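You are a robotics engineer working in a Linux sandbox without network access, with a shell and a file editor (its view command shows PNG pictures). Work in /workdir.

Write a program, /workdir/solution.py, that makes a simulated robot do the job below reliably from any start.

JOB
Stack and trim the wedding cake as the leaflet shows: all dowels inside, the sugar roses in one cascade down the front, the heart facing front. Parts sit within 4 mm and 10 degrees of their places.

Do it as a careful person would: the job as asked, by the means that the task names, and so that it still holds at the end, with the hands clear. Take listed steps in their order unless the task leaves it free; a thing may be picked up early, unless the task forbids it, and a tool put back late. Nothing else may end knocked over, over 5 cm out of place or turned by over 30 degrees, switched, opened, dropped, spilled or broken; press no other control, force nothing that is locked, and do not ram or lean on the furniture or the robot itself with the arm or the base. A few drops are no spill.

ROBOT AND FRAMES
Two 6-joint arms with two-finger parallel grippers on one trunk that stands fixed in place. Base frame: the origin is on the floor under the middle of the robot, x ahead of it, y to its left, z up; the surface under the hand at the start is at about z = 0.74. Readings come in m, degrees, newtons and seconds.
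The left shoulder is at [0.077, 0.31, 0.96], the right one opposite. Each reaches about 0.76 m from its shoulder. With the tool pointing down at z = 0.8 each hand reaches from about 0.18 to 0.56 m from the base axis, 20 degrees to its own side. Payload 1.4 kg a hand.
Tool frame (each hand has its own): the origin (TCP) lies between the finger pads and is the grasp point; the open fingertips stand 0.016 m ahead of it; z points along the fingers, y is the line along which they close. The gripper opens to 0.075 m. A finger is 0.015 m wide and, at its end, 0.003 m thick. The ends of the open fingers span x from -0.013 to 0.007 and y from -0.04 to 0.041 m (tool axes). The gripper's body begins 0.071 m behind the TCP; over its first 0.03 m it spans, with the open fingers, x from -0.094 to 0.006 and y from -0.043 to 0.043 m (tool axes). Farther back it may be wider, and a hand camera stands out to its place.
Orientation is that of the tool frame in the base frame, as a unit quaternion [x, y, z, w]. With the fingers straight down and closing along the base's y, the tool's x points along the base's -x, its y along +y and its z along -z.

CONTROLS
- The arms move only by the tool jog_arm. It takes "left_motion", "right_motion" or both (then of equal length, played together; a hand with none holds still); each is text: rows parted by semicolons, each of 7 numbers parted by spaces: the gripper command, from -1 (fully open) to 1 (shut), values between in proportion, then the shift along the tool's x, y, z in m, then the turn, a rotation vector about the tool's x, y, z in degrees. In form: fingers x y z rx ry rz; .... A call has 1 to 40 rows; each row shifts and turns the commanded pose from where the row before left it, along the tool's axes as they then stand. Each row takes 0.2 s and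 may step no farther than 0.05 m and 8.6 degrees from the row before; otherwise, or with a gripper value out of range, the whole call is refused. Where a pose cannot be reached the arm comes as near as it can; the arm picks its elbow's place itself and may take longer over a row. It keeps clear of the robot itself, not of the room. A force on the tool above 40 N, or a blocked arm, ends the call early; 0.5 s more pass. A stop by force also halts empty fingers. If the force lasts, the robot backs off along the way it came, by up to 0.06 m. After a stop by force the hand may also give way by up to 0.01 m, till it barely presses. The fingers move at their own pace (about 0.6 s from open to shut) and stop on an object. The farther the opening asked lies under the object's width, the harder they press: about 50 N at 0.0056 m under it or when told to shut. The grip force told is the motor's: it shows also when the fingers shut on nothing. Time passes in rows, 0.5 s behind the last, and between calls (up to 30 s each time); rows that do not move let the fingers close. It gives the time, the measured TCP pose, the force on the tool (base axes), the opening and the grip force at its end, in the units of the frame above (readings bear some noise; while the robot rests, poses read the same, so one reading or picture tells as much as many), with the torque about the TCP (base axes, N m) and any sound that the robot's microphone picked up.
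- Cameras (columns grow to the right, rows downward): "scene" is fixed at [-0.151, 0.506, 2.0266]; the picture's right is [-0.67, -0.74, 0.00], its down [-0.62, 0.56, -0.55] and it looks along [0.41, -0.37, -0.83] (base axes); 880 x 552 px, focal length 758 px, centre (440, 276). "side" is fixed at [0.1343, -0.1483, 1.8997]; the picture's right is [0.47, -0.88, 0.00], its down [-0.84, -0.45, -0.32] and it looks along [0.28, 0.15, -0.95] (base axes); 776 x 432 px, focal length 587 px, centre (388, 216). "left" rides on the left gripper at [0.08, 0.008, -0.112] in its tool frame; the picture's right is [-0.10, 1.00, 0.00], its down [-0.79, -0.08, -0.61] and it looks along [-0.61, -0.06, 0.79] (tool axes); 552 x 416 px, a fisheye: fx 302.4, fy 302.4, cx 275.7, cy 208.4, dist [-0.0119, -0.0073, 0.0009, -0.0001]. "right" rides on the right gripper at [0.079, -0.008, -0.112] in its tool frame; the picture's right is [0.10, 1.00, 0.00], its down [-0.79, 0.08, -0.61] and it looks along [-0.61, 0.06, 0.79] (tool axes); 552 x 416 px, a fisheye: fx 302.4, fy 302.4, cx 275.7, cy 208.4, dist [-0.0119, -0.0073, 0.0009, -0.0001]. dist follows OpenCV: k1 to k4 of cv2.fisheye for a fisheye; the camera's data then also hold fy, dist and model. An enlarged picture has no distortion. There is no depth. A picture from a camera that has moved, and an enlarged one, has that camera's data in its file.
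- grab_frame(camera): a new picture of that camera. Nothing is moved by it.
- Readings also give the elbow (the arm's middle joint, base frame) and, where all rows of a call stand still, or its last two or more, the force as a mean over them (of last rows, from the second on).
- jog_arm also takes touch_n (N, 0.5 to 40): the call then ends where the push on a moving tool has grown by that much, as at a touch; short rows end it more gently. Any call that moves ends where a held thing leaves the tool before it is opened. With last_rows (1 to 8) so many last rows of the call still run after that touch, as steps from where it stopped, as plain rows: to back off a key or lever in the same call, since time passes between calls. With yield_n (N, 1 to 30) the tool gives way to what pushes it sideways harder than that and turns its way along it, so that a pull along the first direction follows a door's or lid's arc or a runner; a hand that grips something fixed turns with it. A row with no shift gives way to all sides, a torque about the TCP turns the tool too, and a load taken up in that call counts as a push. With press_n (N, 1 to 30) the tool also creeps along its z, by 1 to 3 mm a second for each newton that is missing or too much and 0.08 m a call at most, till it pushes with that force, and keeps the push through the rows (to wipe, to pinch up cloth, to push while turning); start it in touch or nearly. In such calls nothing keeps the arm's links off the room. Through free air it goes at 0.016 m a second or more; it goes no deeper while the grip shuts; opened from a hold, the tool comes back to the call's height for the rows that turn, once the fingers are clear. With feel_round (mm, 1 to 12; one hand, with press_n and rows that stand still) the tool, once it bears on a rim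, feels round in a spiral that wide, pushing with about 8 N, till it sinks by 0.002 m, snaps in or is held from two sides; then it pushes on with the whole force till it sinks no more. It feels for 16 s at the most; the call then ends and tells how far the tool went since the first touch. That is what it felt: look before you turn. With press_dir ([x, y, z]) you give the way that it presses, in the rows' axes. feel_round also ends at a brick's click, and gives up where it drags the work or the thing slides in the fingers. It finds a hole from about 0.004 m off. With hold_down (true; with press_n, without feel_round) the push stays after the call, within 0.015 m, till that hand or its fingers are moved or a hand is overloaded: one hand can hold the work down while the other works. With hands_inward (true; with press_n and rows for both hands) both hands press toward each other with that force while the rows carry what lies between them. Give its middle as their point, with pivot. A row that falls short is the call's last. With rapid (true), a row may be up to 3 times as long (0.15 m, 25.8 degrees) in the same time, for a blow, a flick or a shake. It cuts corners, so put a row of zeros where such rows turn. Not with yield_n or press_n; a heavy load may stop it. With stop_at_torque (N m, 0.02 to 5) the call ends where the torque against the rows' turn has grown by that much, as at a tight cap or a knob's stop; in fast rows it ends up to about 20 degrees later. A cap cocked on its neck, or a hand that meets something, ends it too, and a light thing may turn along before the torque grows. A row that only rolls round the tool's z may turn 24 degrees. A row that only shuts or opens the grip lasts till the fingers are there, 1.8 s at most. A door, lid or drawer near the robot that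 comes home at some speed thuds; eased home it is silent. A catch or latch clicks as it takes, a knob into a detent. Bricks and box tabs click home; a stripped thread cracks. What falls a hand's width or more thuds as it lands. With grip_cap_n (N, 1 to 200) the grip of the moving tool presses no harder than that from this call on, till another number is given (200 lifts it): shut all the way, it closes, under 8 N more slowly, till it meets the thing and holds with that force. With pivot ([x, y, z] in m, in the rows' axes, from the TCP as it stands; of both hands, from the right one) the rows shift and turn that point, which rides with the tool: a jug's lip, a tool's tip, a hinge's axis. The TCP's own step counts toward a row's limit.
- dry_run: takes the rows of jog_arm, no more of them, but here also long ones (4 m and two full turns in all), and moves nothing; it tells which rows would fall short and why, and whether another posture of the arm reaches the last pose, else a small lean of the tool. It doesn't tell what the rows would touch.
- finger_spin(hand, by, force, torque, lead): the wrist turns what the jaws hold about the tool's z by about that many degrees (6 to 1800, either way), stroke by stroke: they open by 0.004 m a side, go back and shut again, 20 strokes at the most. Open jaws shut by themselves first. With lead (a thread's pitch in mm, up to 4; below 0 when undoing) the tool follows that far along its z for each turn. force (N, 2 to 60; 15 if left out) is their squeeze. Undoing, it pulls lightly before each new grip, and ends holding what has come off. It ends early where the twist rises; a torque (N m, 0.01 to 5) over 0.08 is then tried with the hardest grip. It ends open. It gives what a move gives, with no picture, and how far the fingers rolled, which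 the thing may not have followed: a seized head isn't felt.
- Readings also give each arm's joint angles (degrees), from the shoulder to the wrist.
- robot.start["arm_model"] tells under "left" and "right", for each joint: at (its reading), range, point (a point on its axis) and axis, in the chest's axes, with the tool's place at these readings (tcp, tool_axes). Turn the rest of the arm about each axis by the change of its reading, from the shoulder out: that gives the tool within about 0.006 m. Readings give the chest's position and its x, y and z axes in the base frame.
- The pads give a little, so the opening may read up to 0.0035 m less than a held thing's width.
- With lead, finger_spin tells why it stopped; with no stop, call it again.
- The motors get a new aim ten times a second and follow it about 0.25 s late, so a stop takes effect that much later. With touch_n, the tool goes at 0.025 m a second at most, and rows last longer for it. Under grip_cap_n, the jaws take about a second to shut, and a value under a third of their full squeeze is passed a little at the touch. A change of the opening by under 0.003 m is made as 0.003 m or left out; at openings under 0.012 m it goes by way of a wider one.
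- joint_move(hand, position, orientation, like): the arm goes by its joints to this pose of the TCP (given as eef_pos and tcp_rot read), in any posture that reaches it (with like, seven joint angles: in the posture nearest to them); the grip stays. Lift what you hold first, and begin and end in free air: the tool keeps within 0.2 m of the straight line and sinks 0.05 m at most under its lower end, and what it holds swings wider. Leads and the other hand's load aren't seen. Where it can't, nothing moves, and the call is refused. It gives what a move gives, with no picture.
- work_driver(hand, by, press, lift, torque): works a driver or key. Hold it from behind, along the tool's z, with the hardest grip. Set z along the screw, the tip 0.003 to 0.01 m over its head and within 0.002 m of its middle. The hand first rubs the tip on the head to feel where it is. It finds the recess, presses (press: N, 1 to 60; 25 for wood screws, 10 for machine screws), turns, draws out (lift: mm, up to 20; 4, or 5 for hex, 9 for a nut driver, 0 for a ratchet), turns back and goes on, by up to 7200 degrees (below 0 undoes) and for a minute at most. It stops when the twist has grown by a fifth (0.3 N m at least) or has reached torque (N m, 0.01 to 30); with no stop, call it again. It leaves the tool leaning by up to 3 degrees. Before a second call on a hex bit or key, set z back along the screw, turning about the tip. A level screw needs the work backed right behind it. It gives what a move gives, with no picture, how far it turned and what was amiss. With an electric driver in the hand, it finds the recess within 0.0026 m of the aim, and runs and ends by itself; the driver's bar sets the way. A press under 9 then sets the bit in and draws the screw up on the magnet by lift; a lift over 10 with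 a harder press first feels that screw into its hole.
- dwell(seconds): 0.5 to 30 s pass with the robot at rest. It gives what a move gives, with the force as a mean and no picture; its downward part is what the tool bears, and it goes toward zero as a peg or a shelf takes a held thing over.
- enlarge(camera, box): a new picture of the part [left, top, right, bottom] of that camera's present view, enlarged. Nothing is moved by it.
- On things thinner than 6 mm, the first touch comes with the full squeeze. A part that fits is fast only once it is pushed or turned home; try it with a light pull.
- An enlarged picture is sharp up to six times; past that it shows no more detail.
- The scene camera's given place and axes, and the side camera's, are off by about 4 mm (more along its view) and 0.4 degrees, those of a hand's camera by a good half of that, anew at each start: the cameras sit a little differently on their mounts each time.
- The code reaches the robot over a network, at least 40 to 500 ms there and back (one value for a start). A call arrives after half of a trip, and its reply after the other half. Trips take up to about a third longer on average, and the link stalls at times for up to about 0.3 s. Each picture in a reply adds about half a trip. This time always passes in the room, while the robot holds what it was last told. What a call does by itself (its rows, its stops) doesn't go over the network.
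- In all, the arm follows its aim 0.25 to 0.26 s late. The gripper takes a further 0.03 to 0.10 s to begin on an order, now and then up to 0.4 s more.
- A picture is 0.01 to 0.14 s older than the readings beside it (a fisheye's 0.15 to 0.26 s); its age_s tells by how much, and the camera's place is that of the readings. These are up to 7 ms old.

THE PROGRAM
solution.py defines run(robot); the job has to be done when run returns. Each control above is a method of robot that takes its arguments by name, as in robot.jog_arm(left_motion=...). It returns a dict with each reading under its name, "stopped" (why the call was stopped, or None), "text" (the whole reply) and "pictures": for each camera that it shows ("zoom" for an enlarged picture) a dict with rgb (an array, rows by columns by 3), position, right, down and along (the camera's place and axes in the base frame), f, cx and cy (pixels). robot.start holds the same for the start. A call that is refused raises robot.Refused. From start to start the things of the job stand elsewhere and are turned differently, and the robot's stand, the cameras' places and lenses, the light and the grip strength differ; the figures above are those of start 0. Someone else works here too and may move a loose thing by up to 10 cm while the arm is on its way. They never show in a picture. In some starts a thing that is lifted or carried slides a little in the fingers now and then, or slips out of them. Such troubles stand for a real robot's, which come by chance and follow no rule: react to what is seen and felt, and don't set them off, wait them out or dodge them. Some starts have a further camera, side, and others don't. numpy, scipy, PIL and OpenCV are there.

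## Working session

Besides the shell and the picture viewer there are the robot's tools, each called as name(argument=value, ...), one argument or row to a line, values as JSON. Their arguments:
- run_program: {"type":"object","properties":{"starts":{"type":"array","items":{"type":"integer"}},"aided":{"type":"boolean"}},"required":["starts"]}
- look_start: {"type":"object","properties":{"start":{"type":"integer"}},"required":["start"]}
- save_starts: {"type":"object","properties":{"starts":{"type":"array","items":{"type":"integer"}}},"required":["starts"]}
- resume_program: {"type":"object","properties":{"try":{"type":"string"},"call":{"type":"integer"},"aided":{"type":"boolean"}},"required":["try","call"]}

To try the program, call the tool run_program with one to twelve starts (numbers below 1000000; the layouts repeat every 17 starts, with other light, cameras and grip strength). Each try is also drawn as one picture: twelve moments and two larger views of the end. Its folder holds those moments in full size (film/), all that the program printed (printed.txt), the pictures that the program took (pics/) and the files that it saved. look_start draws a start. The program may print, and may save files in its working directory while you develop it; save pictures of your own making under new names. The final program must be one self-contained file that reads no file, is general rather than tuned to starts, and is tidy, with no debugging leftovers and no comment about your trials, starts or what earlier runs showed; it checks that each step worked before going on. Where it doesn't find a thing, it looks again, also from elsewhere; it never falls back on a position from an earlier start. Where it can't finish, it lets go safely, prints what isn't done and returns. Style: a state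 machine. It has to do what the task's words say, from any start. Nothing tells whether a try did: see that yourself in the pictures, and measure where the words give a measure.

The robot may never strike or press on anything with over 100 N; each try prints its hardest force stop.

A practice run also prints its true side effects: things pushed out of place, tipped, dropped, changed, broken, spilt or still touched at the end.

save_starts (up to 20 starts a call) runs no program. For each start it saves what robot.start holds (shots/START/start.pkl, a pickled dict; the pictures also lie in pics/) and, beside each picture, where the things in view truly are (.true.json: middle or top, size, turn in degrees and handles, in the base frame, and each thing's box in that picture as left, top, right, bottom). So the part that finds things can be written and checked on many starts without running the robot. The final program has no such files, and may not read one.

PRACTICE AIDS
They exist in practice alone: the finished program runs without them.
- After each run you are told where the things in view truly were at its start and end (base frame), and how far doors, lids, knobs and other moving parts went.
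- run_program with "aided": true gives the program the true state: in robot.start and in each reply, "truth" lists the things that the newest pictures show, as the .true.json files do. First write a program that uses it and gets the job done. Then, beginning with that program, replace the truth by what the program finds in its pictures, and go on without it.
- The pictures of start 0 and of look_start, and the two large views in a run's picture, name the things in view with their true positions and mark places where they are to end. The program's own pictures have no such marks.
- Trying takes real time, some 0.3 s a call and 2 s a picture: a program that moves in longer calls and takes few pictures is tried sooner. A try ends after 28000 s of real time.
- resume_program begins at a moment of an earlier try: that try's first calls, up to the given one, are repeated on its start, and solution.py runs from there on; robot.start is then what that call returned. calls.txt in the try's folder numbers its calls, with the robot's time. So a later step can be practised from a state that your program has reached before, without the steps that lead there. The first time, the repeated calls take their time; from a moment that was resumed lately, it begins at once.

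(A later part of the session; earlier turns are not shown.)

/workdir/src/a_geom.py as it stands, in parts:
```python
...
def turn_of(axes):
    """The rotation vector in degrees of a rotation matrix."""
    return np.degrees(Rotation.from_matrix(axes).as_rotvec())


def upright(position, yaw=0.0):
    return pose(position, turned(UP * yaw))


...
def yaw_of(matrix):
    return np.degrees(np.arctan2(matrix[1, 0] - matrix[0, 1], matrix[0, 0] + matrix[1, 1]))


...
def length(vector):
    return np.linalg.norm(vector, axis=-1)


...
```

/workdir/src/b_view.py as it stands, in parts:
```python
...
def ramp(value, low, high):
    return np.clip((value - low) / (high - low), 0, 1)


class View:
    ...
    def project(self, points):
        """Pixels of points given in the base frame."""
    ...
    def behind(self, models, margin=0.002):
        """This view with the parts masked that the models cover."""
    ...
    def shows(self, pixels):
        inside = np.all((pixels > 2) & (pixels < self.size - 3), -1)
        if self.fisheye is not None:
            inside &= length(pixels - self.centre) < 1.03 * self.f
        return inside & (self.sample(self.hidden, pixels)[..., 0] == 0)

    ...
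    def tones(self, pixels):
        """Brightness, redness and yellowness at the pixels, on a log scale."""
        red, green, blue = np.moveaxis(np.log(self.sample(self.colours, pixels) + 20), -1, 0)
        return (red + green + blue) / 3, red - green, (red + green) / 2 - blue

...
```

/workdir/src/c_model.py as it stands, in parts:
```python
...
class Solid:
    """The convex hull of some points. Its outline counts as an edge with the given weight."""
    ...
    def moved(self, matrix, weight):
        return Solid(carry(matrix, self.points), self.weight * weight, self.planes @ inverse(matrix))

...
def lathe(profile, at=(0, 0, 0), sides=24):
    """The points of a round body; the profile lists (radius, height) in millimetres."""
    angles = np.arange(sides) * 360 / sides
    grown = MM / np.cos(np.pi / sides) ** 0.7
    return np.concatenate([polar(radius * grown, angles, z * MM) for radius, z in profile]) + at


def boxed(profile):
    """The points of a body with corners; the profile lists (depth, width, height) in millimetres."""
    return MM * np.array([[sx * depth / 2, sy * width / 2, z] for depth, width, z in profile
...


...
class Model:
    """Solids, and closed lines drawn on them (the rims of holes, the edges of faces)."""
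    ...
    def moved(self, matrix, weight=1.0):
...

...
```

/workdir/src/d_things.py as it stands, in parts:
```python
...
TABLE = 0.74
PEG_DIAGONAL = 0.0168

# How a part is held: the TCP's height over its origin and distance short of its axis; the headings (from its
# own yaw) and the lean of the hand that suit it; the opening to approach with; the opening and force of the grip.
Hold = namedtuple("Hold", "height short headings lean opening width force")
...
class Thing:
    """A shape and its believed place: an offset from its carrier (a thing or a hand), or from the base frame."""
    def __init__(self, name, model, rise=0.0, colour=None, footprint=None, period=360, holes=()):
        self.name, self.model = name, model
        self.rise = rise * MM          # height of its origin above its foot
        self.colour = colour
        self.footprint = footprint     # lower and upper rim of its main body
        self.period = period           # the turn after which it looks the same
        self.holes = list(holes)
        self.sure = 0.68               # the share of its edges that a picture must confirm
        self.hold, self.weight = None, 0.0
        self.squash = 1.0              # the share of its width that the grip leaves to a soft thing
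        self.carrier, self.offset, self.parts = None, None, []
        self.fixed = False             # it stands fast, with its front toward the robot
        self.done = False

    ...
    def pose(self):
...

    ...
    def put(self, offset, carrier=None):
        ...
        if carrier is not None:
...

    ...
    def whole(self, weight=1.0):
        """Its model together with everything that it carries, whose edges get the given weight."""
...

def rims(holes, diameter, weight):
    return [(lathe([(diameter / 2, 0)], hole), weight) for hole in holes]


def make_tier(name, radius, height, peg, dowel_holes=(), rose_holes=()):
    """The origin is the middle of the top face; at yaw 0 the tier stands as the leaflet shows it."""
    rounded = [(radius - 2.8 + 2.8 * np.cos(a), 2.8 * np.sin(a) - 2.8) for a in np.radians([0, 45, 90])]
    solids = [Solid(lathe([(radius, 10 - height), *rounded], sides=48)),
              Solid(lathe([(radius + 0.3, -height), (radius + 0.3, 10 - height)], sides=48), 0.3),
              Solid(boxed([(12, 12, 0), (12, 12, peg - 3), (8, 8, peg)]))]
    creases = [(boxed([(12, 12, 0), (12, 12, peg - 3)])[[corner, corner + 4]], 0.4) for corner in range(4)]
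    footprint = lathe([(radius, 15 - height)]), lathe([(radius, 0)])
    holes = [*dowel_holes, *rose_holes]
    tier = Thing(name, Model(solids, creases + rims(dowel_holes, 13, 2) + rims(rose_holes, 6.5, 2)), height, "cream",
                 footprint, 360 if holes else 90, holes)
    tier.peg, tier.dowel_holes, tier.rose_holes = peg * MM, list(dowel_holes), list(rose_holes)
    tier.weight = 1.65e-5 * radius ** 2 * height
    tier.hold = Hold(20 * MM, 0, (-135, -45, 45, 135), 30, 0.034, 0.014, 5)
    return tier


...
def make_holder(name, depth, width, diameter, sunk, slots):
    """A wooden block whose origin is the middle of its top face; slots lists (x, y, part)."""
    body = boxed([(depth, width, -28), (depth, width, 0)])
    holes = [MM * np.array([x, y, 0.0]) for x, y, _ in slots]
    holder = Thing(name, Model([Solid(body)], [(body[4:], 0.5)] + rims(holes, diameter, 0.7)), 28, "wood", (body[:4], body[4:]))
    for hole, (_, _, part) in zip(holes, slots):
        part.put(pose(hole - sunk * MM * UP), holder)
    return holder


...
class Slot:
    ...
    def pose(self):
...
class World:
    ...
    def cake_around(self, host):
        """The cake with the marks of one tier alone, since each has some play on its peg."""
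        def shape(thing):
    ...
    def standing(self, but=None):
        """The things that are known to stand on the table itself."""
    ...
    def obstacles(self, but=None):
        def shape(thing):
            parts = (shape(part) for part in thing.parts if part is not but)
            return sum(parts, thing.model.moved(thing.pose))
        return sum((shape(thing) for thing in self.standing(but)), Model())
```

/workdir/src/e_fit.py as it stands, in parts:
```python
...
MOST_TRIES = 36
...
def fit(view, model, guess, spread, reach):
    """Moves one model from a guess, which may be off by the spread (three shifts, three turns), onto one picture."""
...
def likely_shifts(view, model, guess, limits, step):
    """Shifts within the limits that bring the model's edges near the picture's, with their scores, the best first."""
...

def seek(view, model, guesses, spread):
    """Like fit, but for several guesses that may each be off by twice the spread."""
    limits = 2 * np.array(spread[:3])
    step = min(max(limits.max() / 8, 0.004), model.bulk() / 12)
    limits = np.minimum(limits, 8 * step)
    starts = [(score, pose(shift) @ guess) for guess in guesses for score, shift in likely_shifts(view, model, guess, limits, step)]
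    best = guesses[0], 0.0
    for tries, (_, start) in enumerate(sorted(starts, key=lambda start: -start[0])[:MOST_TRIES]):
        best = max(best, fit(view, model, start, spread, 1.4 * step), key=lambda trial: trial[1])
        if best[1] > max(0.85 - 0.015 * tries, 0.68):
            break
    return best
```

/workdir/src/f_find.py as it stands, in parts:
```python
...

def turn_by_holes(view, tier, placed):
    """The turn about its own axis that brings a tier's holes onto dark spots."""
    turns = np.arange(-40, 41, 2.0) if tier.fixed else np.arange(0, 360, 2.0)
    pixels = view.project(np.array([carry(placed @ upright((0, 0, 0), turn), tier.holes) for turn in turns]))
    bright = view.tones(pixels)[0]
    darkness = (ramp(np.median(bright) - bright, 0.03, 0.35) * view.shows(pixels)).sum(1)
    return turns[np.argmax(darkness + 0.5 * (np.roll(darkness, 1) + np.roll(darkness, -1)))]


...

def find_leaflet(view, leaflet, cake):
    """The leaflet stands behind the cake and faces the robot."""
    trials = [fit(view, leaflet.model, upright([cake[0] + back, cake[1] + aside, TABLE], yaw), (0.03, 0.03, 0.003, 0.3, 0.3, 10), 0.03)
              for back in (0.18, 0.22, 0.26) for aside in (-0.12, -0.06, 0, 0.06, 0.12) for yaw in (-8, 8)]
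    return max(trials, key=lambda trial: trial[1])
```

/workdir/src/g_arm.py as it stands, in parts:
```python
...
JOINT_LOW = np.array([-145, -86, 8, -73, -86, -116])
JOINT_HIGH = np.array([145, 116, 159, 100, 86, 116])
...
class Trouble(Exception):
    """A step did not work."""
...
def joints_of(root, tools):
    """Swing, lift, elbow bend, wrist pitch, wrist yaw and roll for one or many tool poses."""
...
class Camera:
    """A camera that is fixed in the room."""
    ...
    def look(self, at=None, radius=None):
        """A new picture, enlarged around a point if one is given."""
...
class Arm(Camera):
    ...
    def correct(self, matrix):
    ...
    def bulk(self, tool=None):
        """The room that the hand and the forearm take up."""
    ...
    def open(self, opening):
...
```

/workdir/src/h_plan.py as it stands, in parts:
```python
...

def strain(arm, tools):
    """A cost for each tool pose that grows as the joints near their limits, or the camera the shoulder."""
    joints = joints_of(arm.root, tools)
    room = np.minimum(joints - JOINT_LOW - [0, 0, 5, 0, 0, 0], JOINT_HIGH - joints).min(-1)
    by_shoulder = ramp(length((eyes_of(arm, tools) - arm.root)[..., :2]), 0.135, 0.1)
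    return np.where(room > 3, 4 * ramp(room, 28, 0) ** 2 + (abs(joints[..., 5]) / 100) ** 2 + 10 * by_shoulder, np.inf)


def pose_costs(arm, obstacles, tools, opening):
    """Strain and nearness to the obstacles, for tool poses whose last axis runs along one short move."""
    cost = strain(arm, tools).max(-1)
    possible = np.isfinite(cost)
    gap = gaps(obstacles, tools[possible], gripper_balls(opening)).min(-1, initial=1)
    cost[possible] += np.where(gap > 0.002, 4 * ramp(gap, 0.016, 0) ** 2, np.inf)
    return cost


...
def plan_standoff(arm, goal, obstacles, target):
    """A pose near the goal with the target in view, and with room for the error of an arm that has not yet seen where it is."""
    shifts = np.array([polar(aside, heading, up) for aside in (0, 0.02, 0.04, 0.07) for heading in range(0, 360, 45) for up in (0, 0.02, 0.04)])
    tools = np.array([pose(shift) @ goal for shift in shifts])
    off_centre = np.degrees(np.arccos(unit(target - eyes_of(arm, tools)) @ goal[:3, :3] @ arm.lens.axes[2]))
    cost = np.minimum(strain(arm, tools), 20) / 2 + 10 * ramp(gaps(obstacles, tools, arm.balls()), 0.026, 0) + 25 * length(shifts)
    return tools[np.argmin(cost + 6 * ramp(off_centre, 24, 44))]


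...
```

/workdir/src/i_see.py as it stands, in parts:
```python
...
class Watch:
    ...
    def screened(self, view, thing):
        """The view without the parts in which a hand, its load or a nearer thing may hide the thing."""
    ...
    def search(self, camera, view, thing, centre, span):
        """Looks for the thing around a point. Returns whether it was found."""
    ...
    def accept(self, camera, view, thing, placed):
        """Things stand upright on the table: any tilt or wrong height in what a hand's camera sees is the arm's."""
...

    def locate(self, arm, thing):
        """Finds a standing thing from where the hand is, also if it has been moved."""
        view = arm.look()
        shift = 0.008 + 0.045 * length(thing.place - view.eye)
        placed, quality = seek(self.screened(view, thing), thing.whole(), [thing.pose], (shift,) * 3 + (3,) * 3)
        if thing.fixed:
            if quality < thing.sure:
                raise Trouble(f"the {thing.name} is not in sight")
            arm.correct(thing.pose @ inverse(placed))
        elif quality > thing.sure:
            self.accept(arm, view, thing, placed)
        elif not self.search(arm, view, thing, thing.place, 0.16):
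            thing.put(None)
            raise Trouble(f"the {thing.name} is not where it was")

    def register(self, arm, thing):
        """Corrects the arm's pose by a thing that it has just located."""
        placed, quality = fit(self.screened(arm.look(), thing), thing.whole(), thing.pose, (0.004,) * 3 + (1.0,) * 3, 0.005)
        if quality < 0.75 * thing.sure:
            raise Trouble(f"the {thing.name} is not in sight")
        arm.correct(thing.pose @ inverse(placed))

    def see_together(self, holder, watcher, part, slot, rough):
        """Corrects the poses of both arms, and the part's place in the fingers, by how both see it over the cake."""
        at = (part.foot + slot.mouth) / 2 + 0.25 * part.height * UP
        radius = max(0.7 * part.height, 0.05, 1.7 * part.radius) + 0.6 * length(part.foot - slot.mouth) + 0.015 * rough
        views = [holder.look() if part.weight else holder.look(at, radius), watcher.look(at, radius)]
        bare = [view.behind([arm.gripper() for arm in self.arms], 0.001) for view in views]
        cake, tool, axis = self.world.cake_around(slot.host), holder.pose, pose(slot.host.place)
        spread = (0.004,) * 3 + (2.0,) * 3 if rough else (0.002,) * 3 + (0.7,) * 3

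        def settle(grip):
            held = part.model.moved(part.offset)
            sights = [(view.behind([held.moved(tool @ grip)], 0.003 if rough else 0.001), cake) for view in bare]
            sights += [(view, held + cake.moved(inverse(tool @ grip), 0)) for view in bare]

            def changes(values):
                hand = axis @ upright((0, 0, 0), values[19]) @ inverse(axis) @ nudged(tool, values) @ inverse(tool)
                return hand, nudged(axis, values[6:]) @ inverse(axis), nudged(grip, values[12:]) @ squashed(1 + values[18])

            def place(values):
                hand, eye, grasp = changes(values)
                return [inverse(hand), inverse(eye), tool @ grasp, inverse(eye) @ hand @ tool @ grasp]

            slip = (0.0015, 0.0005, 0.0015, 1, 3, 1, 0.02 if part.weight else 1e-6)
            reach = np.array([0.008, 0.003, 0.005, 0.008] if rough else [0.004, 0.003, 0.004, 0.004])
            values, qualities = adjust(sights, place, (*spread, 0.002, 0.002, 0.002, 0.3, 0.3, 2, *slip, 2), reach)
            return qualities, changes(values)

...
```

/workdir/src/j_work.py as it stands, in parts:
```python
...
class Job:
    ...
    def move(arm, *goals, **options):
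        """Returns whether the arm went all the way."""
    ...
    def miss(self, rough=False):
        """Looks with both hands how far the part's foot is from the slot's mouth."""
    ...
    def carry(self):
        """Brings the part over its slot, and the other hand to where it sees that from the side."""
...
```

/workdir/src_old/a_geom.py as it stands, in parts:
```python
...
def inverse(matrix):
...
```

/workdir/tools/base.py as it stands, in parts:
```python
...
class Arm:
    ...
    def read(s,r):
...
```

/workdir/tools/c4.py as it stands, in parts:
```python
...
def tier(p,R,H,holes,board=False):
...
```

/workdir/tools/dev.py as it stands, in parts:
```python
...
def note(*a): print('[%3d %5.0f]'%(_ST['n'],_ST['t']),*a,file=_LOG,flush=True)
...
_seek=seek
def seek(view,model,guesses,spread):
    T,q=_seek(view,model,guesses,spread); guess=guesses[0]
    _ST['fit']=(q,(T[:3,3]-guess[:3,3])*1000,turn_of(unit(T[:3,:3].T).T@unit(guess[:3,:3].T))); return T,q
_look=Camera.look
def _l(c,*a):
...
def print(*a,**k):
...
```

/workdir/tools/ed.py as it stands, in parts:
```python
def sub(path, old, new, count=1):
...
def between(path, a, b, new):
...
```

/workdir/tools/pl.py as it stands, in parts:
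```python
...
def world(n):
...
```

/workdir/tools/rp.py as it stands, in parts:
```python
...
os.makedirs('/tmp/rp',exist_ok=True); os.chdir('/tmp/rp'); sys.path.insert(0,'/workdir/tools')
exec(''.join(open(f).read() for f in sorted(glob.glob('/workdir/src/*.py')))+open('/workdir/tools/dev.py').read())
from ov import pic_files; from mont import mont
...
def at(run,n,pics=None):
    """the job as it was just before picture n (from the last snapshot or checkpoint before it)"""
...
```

```bash
cd /workdir; cp -r src src_old/v22; python - <<'E'
import sys; sys.path.insert(0,'tools')
from ed import *
# trunk
sub('src/d_things.py','''PEG_DIAGONAL = 0.0168
''','''PEG_DIAGONAL = 0.0168
TRUNK = Model([Solid(boxed([(318, 892, 740), (318, 892, 847)]))]
              + [Solid(lathe([(58, 847), (58, 1000)], (0.06, side, 0), 12)) for side in (-0.3, 0.3)])
''')
sub('src/d_things.py','return sum((shape(thing) for thing in self.standing(but)), Model())','return sum((shape(thing) for thing in self.standing(but)), TRUNK)')
between('src/h_plan.py','def strain(','def pose_costs(','''def strain(arm, tools):
    """A cost for each tool pose that grows as the joints near their limits."""
    joints = joints_of(arm.root, tools)
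    room = np.minimum(joints - JOINT_LOW - [0, 0, 5, 0, 0, 0], JOINT_HIGH - joints).min(-1)
    return np.where(room > 3, 4 * ramp(room, 28, 0) ** 2 + (abs(joints[..., 5]) / 100) ** 2, np.inf)


''')
sub('src/h_plan.py','6 * ramp(off_centre, 24, 44)','6 * ramp(off_centre, 29, 44)')
# holes
sub('src/d_things.py','''    holes = [*dowel_holes, *rose_holes]
''','''    holes = [(hole, 13) for hole in dowel_holes] + [(hole, 6.5) for hole in rose_holes]
''')
sub('src/d_things.py','''def rims(holes, diameter, weight):
    return [(lathe([(diameter / 2, 0)], hole), weight) for hole in holes]''','''def rims(holes, weight):
    return [(lathe([(diameter / 2, 0)], hole), weight) for hole, diameter in holes]''')
sub('src/d_things.py','''creases + rims(dowel_holes, 13, 2) + rims(rose_holes, 6.5, 2)), height, "cream",
                 footprint,''','''creases + rims(holes, 2)), height, "cream", footprint,''')
sub('src/d_things.py','''    holder = Thing(name, Model([Solid(body)], [(body[4:], 0.5)] + rims(holes, diameter, 0.7)), 28, "wood", (body[:4], body[4:]))''',
'''    lines = [(body[4:], 0.5)] + rims([(hole, diameter) for hole in holes], 0.7)
    holder = Thing(name, Model([Solid(body)], lines), 28, "wood", (body[:4], body[4:]))''')
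sub('src/d_things.py','        self.holes = list(holes)\n','        self.holes = list(holes)       # middle and diameter of each\n')
between('src/f_find.py','def turn_by_holes(','def find_leaflet(','''def turn_by_holes(view, tier, placed, turns):
    """Which of the turns about its own axis brings a tier's open holes onto spots that are darker than their surroundings."""
    view = view.behind([part.whole().moved(placed @ part.offset) for part in tier.parts])
    rings = np.array([[lathe([(share * diameter, 0)], hole, 8) for share in (0.25, 0.8)] for hole, diameter in tier.holes])
    pixels = view.project(np.array([carry(placed @ upright((0, 0, 0), turn), rings) for turn in turns]))
    bright, shown = view.tones(pixels)[0], view.shows(pixels)
    darkness = ramp(np.median(bright[:, :, 1], -1) - bright[:, :, 0].mean(-1), 0.02, 0.4) * shown[:, :, 0].all(-1)
    return turns[np.argmax(darkness.sum(1) - 0.1 * (turns / turns.max()) ** 2)]


def best_turn(view, thing, placed, slack):
    """Tries the turns about its own axis that the thing's outline does not tell apart."""
    if thing.holes:
        turns = [0, turn_by_holes(view, thing, placed, np.arange(-40, 41) if thing.fixed else np.arange(-180, 180))][thing.fixed:]
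    else:
        turns = range(0, thing.period, 15 if thing.period < 360 else 360)
    spread = (0.005, 0.005, slack[0], slack[1], slack[1], 8)
    return max((fit(view, thing.whole(), placed @ upright((0, 0, 0), turn), spread, 0.004) for turn in turns), key=lambda trial: trial[1])


def best_pose(view, thing, guess, slack):
    """The pose near a guess that the picture confirms best, and how well.

    slack: how far the camera may be from where it is thought to be (metres, degrees).
    """
    model, spread = thing.whole(), (0.012, 0.012, slack[0], slack[1], slack[1], 10)
    if thing.colour == "cream":
        return best_turn(view, thing, seek(view, Model(model.solids), [guess], spread)[0], slack)
    turns = (0, 180) if thing.period == 360 else range(0, thing.period, 15)
    return seek(view, model, [guess @ upright((0, 0, 0), turn) for turn in turns], spread)


''')
# seek with a second round
between('src/e_fit.py','def seek(',None,'''def seek(view, model, guesses, spread, rounds=2):
    """Like fit, but for several guesses that may each be off by twice the spread."""
    limits = 2 * np.array(spread[:3])
    step = min(max(limits.max() / 8, 0.003), model.bulk() / 12)
    limits = np.minimum(limits, 8 * step)
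    starts = [(score, pose(shift) @ guess) for guess in guesses for score, shift in likely_shifts(view, model, guess, limits, step)]
    best = guesses[0], 0.0
    for tries, (_, start) in enumerate(sorted(starts, key=lambda start: -start[0])[:MOST_TRIES]):
        best = max(best, fit(view, model, start, spread, 1.4 * step), key=lambda trial: trial[1])
        if best[1] > max(0.85 - 0.015 * tries, 0.72):
            return best
    if rounds > 1:
        best = max(best, seek(view, model, [best[0]], np.multiply(spread, (0.5, 0.5, 0.5, 1, 1, 1)), rounds - 1), key=lambda trial: trial[1])
    return best

''')
between('src/i_see.py','''    def locate(self''','''    def see_together(''','''    def locate(self, arm, thing):
        """Finds a standing thing from where the hand is, also if it has been moved."""
        view = arm.look()
        clear, shift = self.screened(view, thing), 0.008 + 0.045 * length(thing.place - view.eye)
        placed, quality = seek(clear, thing.whole(), [thing.pose], (shift,) * 3 + (3,) * 3)
        if thing.fixed:
            if quality < thing.sure:
                raise Trouble(f"the {thing.name} is not in sight")
            arm.correct(thing.pose @ inverse(placed))
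            return
        placed, quality = best_turn(clear, thing, placed, arm.slack)
        if quality > thing.sure:
            self.accept(arm, view, thing, placed)
        elif not self.search(arm, view, thing, thing.place, 0.16):
            thing.put(None)
            raise Trouble(f"the {thing.name} is not where it was")

    def register(self, arm, thing):
        """Corrects the arm's pose by a thing that it has just located."""
        view = self.screened(arm.look(), thing)
        placed, quality = fit(view, thing.whole(), thing.pose, (0.004,) * 3 + (1.0,) * 3, 0.005)
        if quality < thing.sure:
            placed, quality = max((placed, quality), seek(view, thing.whole(), [thing.pose], (0.006,) * 3 + (1.5,) * 3), key=lambda trial: trial[1])
        if quality < 0.75 * thing.sure:
            raise Trouble(f"the {thing.name} is not in sight")
        arm.correct(thing.pose @ inverse(placed))

    def orbit(self, arm, view, tier):
        """The round cake looks alike from all sides: only the holes tell how far around it the hand is."""
        view = self.screened(view, tier)
        placed = fit(view, self.world.cake_around(tier).moved(inverse(tier.pose)), tier.pose, (0.004,) * 3 + (1.0, 1.0, 0.1), 0.006)[0]
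        placed = placed @ upright((0, 0, 0), turn_by_holes(view, tier, placed, np.arange(-10, 10.1, 0.25)))
        note('orbit', arm.name, '%.1f' % yaw_of(placed @ inverse(tier.pose)))
        return tier.pose @ inverse(placed)

''')
sub('src/i_see.py','''        bare = [view.behind(''','''        if rough and slot.is_hole:
            for arm, view, error in [(arm, view, self.orbit(arm, view, slot.host)) for arm, view in zip((holder, watcher), views)]:
                arm.correct(error)
                view.move(error)
        bare = [view.behind(''')
sub('src/i_see.py','''(*spread, 0.002, 0.002, 0.002, 0.3, 0.3, 2, *slip, 2), reach)''','''(*spread, 0.002, 0.002, 0.002, 0.3, 0.3, around, *slip, around), reach)''')
sub('src/i_see.py','''        spread = (0.004,) * 3 + (2.0,) * 3 if rough else (0.002,) * 3 + (0.7,) * 3
''','''        spread, around = ((0.004,) * 3 + (2.0,) * 3, 2.0) if rough else ((0.002,) * 3 + (0.7,) * 3, 0.3)
''')
sub('tools/dev.py','''def seek(view,model,guesses,spread):
    T,q=_seek(view,model,guesses,spread)''','''def seek(view,model,guesses,spread,rounds=2):
    T,q=_seek(view,model,guesses,spread,rounds)''')
sub('tools/dev.py','''_look=Camera.look''','''_bt=best_turn
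def best_turn(view,thing,placed,slack):
    T,q=_bt(view,thing,placed,slack); _ST['fit']=(q,*_ST['fit'][1:]); return T,q
_look=Camera.look''')
E
cat > /tmp/t1.py <<'E'
exec(open('/workdir/tools/rp.py').read())
import time
for run,n,ai in [('037_start108',401,0),('037_start108',409,0),('037_start108',417,0),('037_start113',456,0),('036_start108',380,0)]:
    job=at(run,n); arm=job.arms[ai]; W=job.world; t0=time.time()
    try: job.watch.locate(arm,W.large); print(n,'q %.2f'%_ST['fit'][0],arm.shift*1000,turn_of(arm.twist),'%.1fs'%(time.time()-t0))
    except Trouble as e: print(n,e,_ST['fit'])
job=at('037_start110',418); job.watch.locate(job.arms[1],job.world.small); print(yaw_of(job.world.small.pose),_ST['fit'])
job=at('037_start112',19); job.watch.register(job.arms[0],job.world.rack); print(_ST['fit'])
_LOG=sys.stdout
for run,n in [('037_start113',465),('037_start113',468),('037_start113',501),('037_start113',504),('034_start107',438),('034_start107',441)]:
    job=at(run,n); m=job.miss(True)
E
python /tmp/t1.py
```

```text
401 q 0.74 [  8.8 -11.6   0.8] [ 1.6  0.1 -0.4] 1.1s
409 the large tier is not in sight (np.float64(0.4893693693693694), array([ 39. , -66.6,  20.5]), array([ 3.5, -0.7, -0.9]))
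417 q 0.88 [ 7.5 -9.2 -1. ] [ 1.5 -0.6 -0.5] 0.9s
456 q 0.80 [-11.2   3.3  -5.1] [-0.3  2.6 -2.7] 1.0s
380 q 0.86 [ 9.1 -9.9 -0.8] [ 1.6 -0.5 -0.4] 1.0s
-9.019313228818934 (np.float64(0.9681077250177177), array([-0.1,  0.1,  0.1]), array([ -0.4,  -0.3, -10.9]))
(np.float64(0.9597760729836203), array([ 1.4, -6.9,  1. ]), array([-0.4, -0.2,  0. ]))
[466     0] orbit right 3.7
[466     0] orbit left -0.0
[466     0] see_together q [90 93 79 87] sq 1.000 off [-5.2 -0.1 44.1] lean 38.5 H [ 0.1  0.1 -0.4]
[466     0] miss [-34.4   5.7  23.9] tilt 1.6 yaw -4.0
[469     0] orbit right 3.5
[469     0] orbit left 0.0
[469     0] SEEK [9.3 9.4 6.  3.1] [9.3 9.4 7.2 9.3]
[469     0] see_together q [93 93 71 93] sq 1.000 off [-5.4 -0.  44.2] lean 39.0 H [ 0.   0.  -0.4]
[469     0] miss [ 1.   9.8 15.7] tilt 0.3 yaw -4.1
[502     0] orbit right 4.2
[502     0] orbit left 0.3
[502     0] see_together q [91 95 78 84] sq 1.000 off [-4.9 -0.2 46.6] lean 44.1 H [0. 0. 0.]
[502     0] miss [-34.9   0.7  23.2] tilt 3.0 yaw -4.0
[505     0] orbit right 3.5
[505     0] orbit left -0.3
[505     0] see_together q [95 93 78 78] sq 1.000 off [-4.7 -0.2 46.3] lean 44.1 H [ 0.   0.  -0.6]
[505     0] miss [ 2.3  9.5 10.7] tilt 0.1 yaw -3.9
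[439     0] orbit right -0.7
[439     0] orbit left 3.2
[439     0] see_together q [81 93 81 84] sq 1.000 off [-5.5  0.1 42.6] lean 41.8 H [ 0.1  0.1 -0.8]
[439     0] miss [4.2 0.7 5.1] tilt 1.8 yaw -0.1
[442     0] orbit right 0.7
[442     0] orbit left 3.0
[442     0] see_together q [73 85 80 86] sq 1.000 off [-5.2  0.1 42.3] lean 42.6 H [-0.   0.   1.2]
[442     0] miss [ 3.1 -1.   4. ] tilt 0.6 yaw 0.5
```

```bash
cd /workdir; ls; wc -l src/*.py; cat build.sh; ls runs | tail -5
```

```text
build.sh
my
pics
resume.txt
runs
shots
solution.py
src
src_old
start0
tools
x
   81 src/a_geom.py
   78 src/b_view.py
  104 src/c_model.py
  237 src/d_things.py
  112 src/e_fit.py
   73 src/f_find.py
  258 src/g_arm.py
  159 src/h_plan.py
  177 src/i_see.py
  317 src/j_work.py
 1596 total
#!/bin/bash
# build.sh [final] : assemble solution.py
cd /workdir
if [ "$1" = final ]; then cat src/*.py > solution.py; else cat src/*.py $1 tools/dev.py > solution.py; fi
python -c "compile(open('/workdir/solution.py').read(),'s','exec')"
037_start111
037_start112
037_start113
037_start114
038_start114
```

```bash
cd /workdir; cat src/a_geom.py src/b_view.py src/c_model.py
```

```text
import copy
import itertools
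from collections import namedtuple

import cv2
import numpy as np
from numpy.linalg import inv as inverse
from scipy.spatial import ConvexHull
from scipy.spatial.transform import Rotation

# ----------------------------------------------------------------------------------------------
# Geometry (metres and degrees; a pose is a 4 x 4 matrix)
# ----------------------------------------------------------------------------------------------
MM = 0.001
UP = np.array([0.0, 0.0, 1.0])


def pose(position=(0, 0, 0), axes=None):
    matrix = np.eye(4)
    matrix[:3, 3] = position
    if axes is not None:
        matrix[:3, :3] = axes
    return matrix


def turned(vector):
    """The rotation matrix of a rotation vector in degrees."""
    return cv2.Rodrigues(np.radians(np.asarray(vector, float)))[0]


def turn_of(axes):
    """The rotation vector in degrees of a rotation matrix."""
    return np.degrees(Rotation.from_matrix(axes).as_rotvec())


def upright(position, yaw=0.0):
    return pose(position, turned(UP * yaw))


def raised(matrix, height):
    return pose(height * UP) @ matrix


def nudged(matrix, change):
    """Shifted by the first three numbers, and turned about its own origin by the next three (base axes)."""
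    return pose(matrix[:3, 3] + change[:3], turned(change[3:6]) @ matrix[:3, :3])


def squashed(factor):
    """Scales along y."""
    return np.diag([1, factor, 1, 1.0])


def carry(matrix, points):
    return np.asarray(points, float) @ matrix[:3, :3].T + matrix[:3, 3]


def yaw_of(matrix):
    return np.degrees(np.arctan2(matrix[1, 0] - matrix[0, 1], matrix[0, 0] + matrix[1, 1]))


def tilt_of(matrix):
    return np.degrees(np.arccos(np.clip(matrix[2, 2], -1, 1)))


def wrap(angle, period=360):
    return (angle + period / 2) % period - period / 2


def polar(radius, angle, z=0.0):
    angle = np.radians(angle)
    return np.stack(np.broadcast_arrays(radius * np.cos(angle), radius * np.sin(angle), z), -1)


def length(vector):
    return np.linalg.norm(vector, axis=-1)


def unit(vector):
    return vector / np.maximum(length(vector), 1e-12)[..., None]

# ----------------------------------------------------------------------------------------------
# Pictures
# ----------------------------------------------------------------------------------------------
def ramp(value, low, high):
    return np.clip((value - low) / (high - low), 0, 1)


class View:
    """A picture together with the camera that took it."""

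    def __init__(self, picture):
        self.colours = cv2.GaussianBlur(np.asarray(picture["rgb"], np.float32), (0, 0), 0.8)
        self.size = np.array(self.colours.shape[1::-1])
        self.eye = np.array(picture["position"], float)
        u, _, v = np.linalg.svd(np.array([picture["right"], picture["down"], picture["along"]], float))
        self.axes = u @ v
        self.f = picture["f"]
        self.centre = np.array([picture["cx"], picture["cy"]]) - 0.5
        self.fisheye = picture["dist"] if picture.get("model") == "fisheye" else None
        self.hidden = np.zeros(self.colours.shape[:2], np.uint8)

    def move(self, matrix):
        self.eye, self.axes = carry(matrix, self.eye), self.axes @ matrix[:3, :3].T

    def project(self, points):
        """Pixels of points given in the base frame."""
        local = (points - self.eye) @ self.axes.T
        if self.fisheye is None:
            return self.centre + self.f * local[..., :2] / np.maximum(local[..., 2:], 1e-3)
        aside = np.maximum(length(local[..., :2]), 1e-9)
        angle = np.arctan2(aside, local[..., 2])
        bent = angle * np.polyval([*self.fisheye[::-1], 1], np.minimum(angle, 1.4) ** 2)
        return self.centre + self.f * local[..., :2] * (bent / aside)[..., None]

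    def behind(self, models, margin=0.002):
        """This view with the parts masked that the models cover."""
        masked = copy.copy(self)
        masked.hidden = self.hidden.copy()
        for solid in (solid for model in models for solid in model.solids):
            depth = (solid.middle - self.eye) @ self.axes[2]
            if depth > 0.02:
                rim = along_loop(solid.outline(self.eye), 0.004)[0]
                corners = [np.clip(self.project(rim), -8000, 8000).round().astype(np.int32)]
                cv2.fillPoly(masked.hidden, corners, 1)
                cv2.polylines(masked.hidden, corners, True, 1, int(2 * margin * self.f / depth) + 1)
        return masked

    def shows(self, pixels):
        inside = np.all((pixels > 2) & (pixels < self.size - 3), -1)
        if self.fisheye is not None:
            inside &= length(pixels - self.centre) < 1.03 * self.f
        return inside & (self.sample(self.hidden, pixels)[..., 0] == 0)

    @staticmethod
    def sample(image, pixels):
        grid = pixels.astype(np.float32).reshape(pixels.shape[0], -1, 2)
        values = cv2.remap(image, grid, None, cv2.INTER_LINEAR, borderMode=cv2.BORDER_REPLICATE)
        return values.reshape(*pixels.shape[:-1], -1)

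    def tones(self, pixels):
        """Brightness, redness and yellowness at the pixels, on a log scale."""
        red, green, blue = np.moveaxis(np.log(self.sample(self.colours, pixels) + 20), -1, 0)
        return (red + green + blue) / 3, red - green, (red + green) / 2 - blue

    def likeness(self, colour, points):
        """How well the picture has the named colour at the points, from 0 to 1."""
        bright, red, yellow = self.tones(self.project(points))
        if colour == "cream":
            return ramp(bright, 4.55, 4.8) * ramp(yellow, 0.0, 0.12) * ramp(red + yellow / 2, 0.46, 0.34)
        if colour == "wood":
            return ramp(red + yellow, 0.08, 0.35) * ramp(bright, 5.45, 5.2)
        if colour == "gold":
            return ramp(yellow, 0.0, 0.2) * ramp(bright, 5.45, 5.2)
        if colour == "pink":
            return ramp(red + yellow, 0.0, 0.3)
        return ramp(red + yellow, 0.0, -0.15)


# ----------------------------------------------------------------------------------------------
# Shapes: convex solids, and lines drawn on them
# ----------------------------------------------------------------------------------------------
class Solid:
    """The convex hull of some points. Its outline counts as an edge with the given weight."""

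    def __init__(self, points, weight=1.0, planes=None):
        self.points, self.weight = np.asarray(points, float).reshape(-1, 3), weight
        self.planes = np.unique(ConvexHull(self.points).equations.round(6), axis=0) if planes is None else planes
        self.middle = (self.points.min(0) + self.points.max(0)) / 2
        self.radius = length(self.points - self.middle).max()

    def moved(self, matrix, weight):
        return Solid(carry(matrix, self.points), self.weight * weight, self.planes @ inverse(matrix))

    def entry(self, eye, rays):
        """How far along each unit ray the solid begins; infinite where the ray misses it."""
        distance = np.full(len(rays), np.inf)
        offset = self.middle - eye
        near = offset @ offset - (rays @ offset) ** 2 < self.radius ** 2
        if near.any():
            rate = rays[near] @ self.planes[:, :3].T
            rate[rate == 0] = 1e-12
            cross = -(self.planes[:, :3] @ eye + self.planes[:, 3]) / rate
            enters = np.where(rate < 0, cross, -np.inf).max(1)
            leaves = np.where(rate > 0, cross, np.inf).min(1)
            distance[near] = np.where((enters < leaves) & (enters > 0), enters, np.inf)
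        return distance

    def outline(self, eye):
        """The corners of the silhouette as it is seen from the eye."""
        along = unit(self.middle - eye)
        across = unit(np.cross(along, [0.31, 0.53, 0.79]))
        local = (self.points - eye) @ np.array([across, np.cross(along, across), along]).T
        flat = 1000 * local[:, :2] / np.maximum(local[:, 2:], 1e-4)
        return self.points[cv2.convexHull(flat.astype(np.float32), returnPoints=False)[:, 0]]


def lathe(profile, at=(0, 0, 0), sides=24):
    """The points of a round body; the profile lists (radius, height) in millimetres."""
    angles = np.arange(sides) * 360 / sides
    grown = MM / np.cos(np.pi / sides) ** 0.7
    return np.concatenate([polar(radius * grown, angles, z * MM) for radius, z in profile]) + at


def boxed(profile):
    """The points of a body with corners; the profile lists (depth, width, height) in millimetres."""
    return MM * np.array([[sx * depth / 2, sy * width / 2, z] for depth, width, z in profile
                          for sx, sy in ((-1, -1), (-1, 1), (1, 1), (1, -1))])


def along_loop(corners, spacing, least=12):
    """Evenly spaced points on a closed line, and the line's direction at them."""
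    closed = np.vstack([corners, corners[:1]])
    way = np.concatenate([[0], np.cumsum(length(np.diff(closed, axis=0)))])
    count = max(least, int(way[-1] / spacing))
    steps = (np.arange(count) + 0.5) * way[-1] / count
    piece = np.searchsorted(way, steps) - 1
    direction = unit(closed[piece + 1] - closed[piece])
    return closed[piece] + direction * (steps - way[piece])[:, None], direction


class Model:
    """Solids, and closed lines drawn on them (the rims of holes, the edges of faces)."""

    def __init__(self, solids=(), lines=()):
        self.solids, self.lines = list(solids), list(lines)

    def __add__(self, other):
        return Model(self.solids + other.solids, self.lines + other.lines)

    def moved(self, matrix, weight=1.0):
        return Model([solid.moved(matrix, weight) for solid in self.solids],
                     [(carry(matrix, line), own * weight) for line, own in self.lines])

    def bulk(self):
        """The radius of a ball around its first solid that holds it all."""
        return max(length(solid.points - self.solids[0].middle).max() for solid in self.solids)

    def clearance(self, points, far=0.1):
        """The distance of each point from the solids, rather too small than too great, and at most far."""
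        distance = np.full(points.shape[:-1], far)
        for solid in self.solids:
            around = length(points - solid.middle) - solid.radius
            near = around < distance
            if near.any():
                faces = (points[near] @ solid.planes[:, :3].T + solid.planes[:, 3]).max(1)
                distance[near] = np.minimum(distance[near], np.maximum(faces, around[near]))
        return distance

    def edges(self, eye, spacing):
        """Points on the edges that the eye sees, the edges' direction there, and their weights."""
        loops = [(solid.outline(eye), solid.weight, index) for index, solid in enumerate(self.solids) if solid.weight]
        loops += [(line, weight, -1) for line, weight in self.lines if weight]
        pieces = [along_loop(line, spacing) for line, _, _ in loops]
        points, directions = (np.concatenate(column) for column in zip(*pieces))
        weights, owners = np.repeat([loop[1:] for loop in loops], [len(piece[0]) for piece in pieces], axis=0).T
        rays, distance = unit(points - eye), length(points - eye)
        seen = np.ones(len(points), bool)
        for index, solid in enumerate(self.solids):
            seen &= (owners == index) | (solid.entry(eye, rays) > distance - 0.0006)
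        return points[seen], directions[seen], weights[seen]
```

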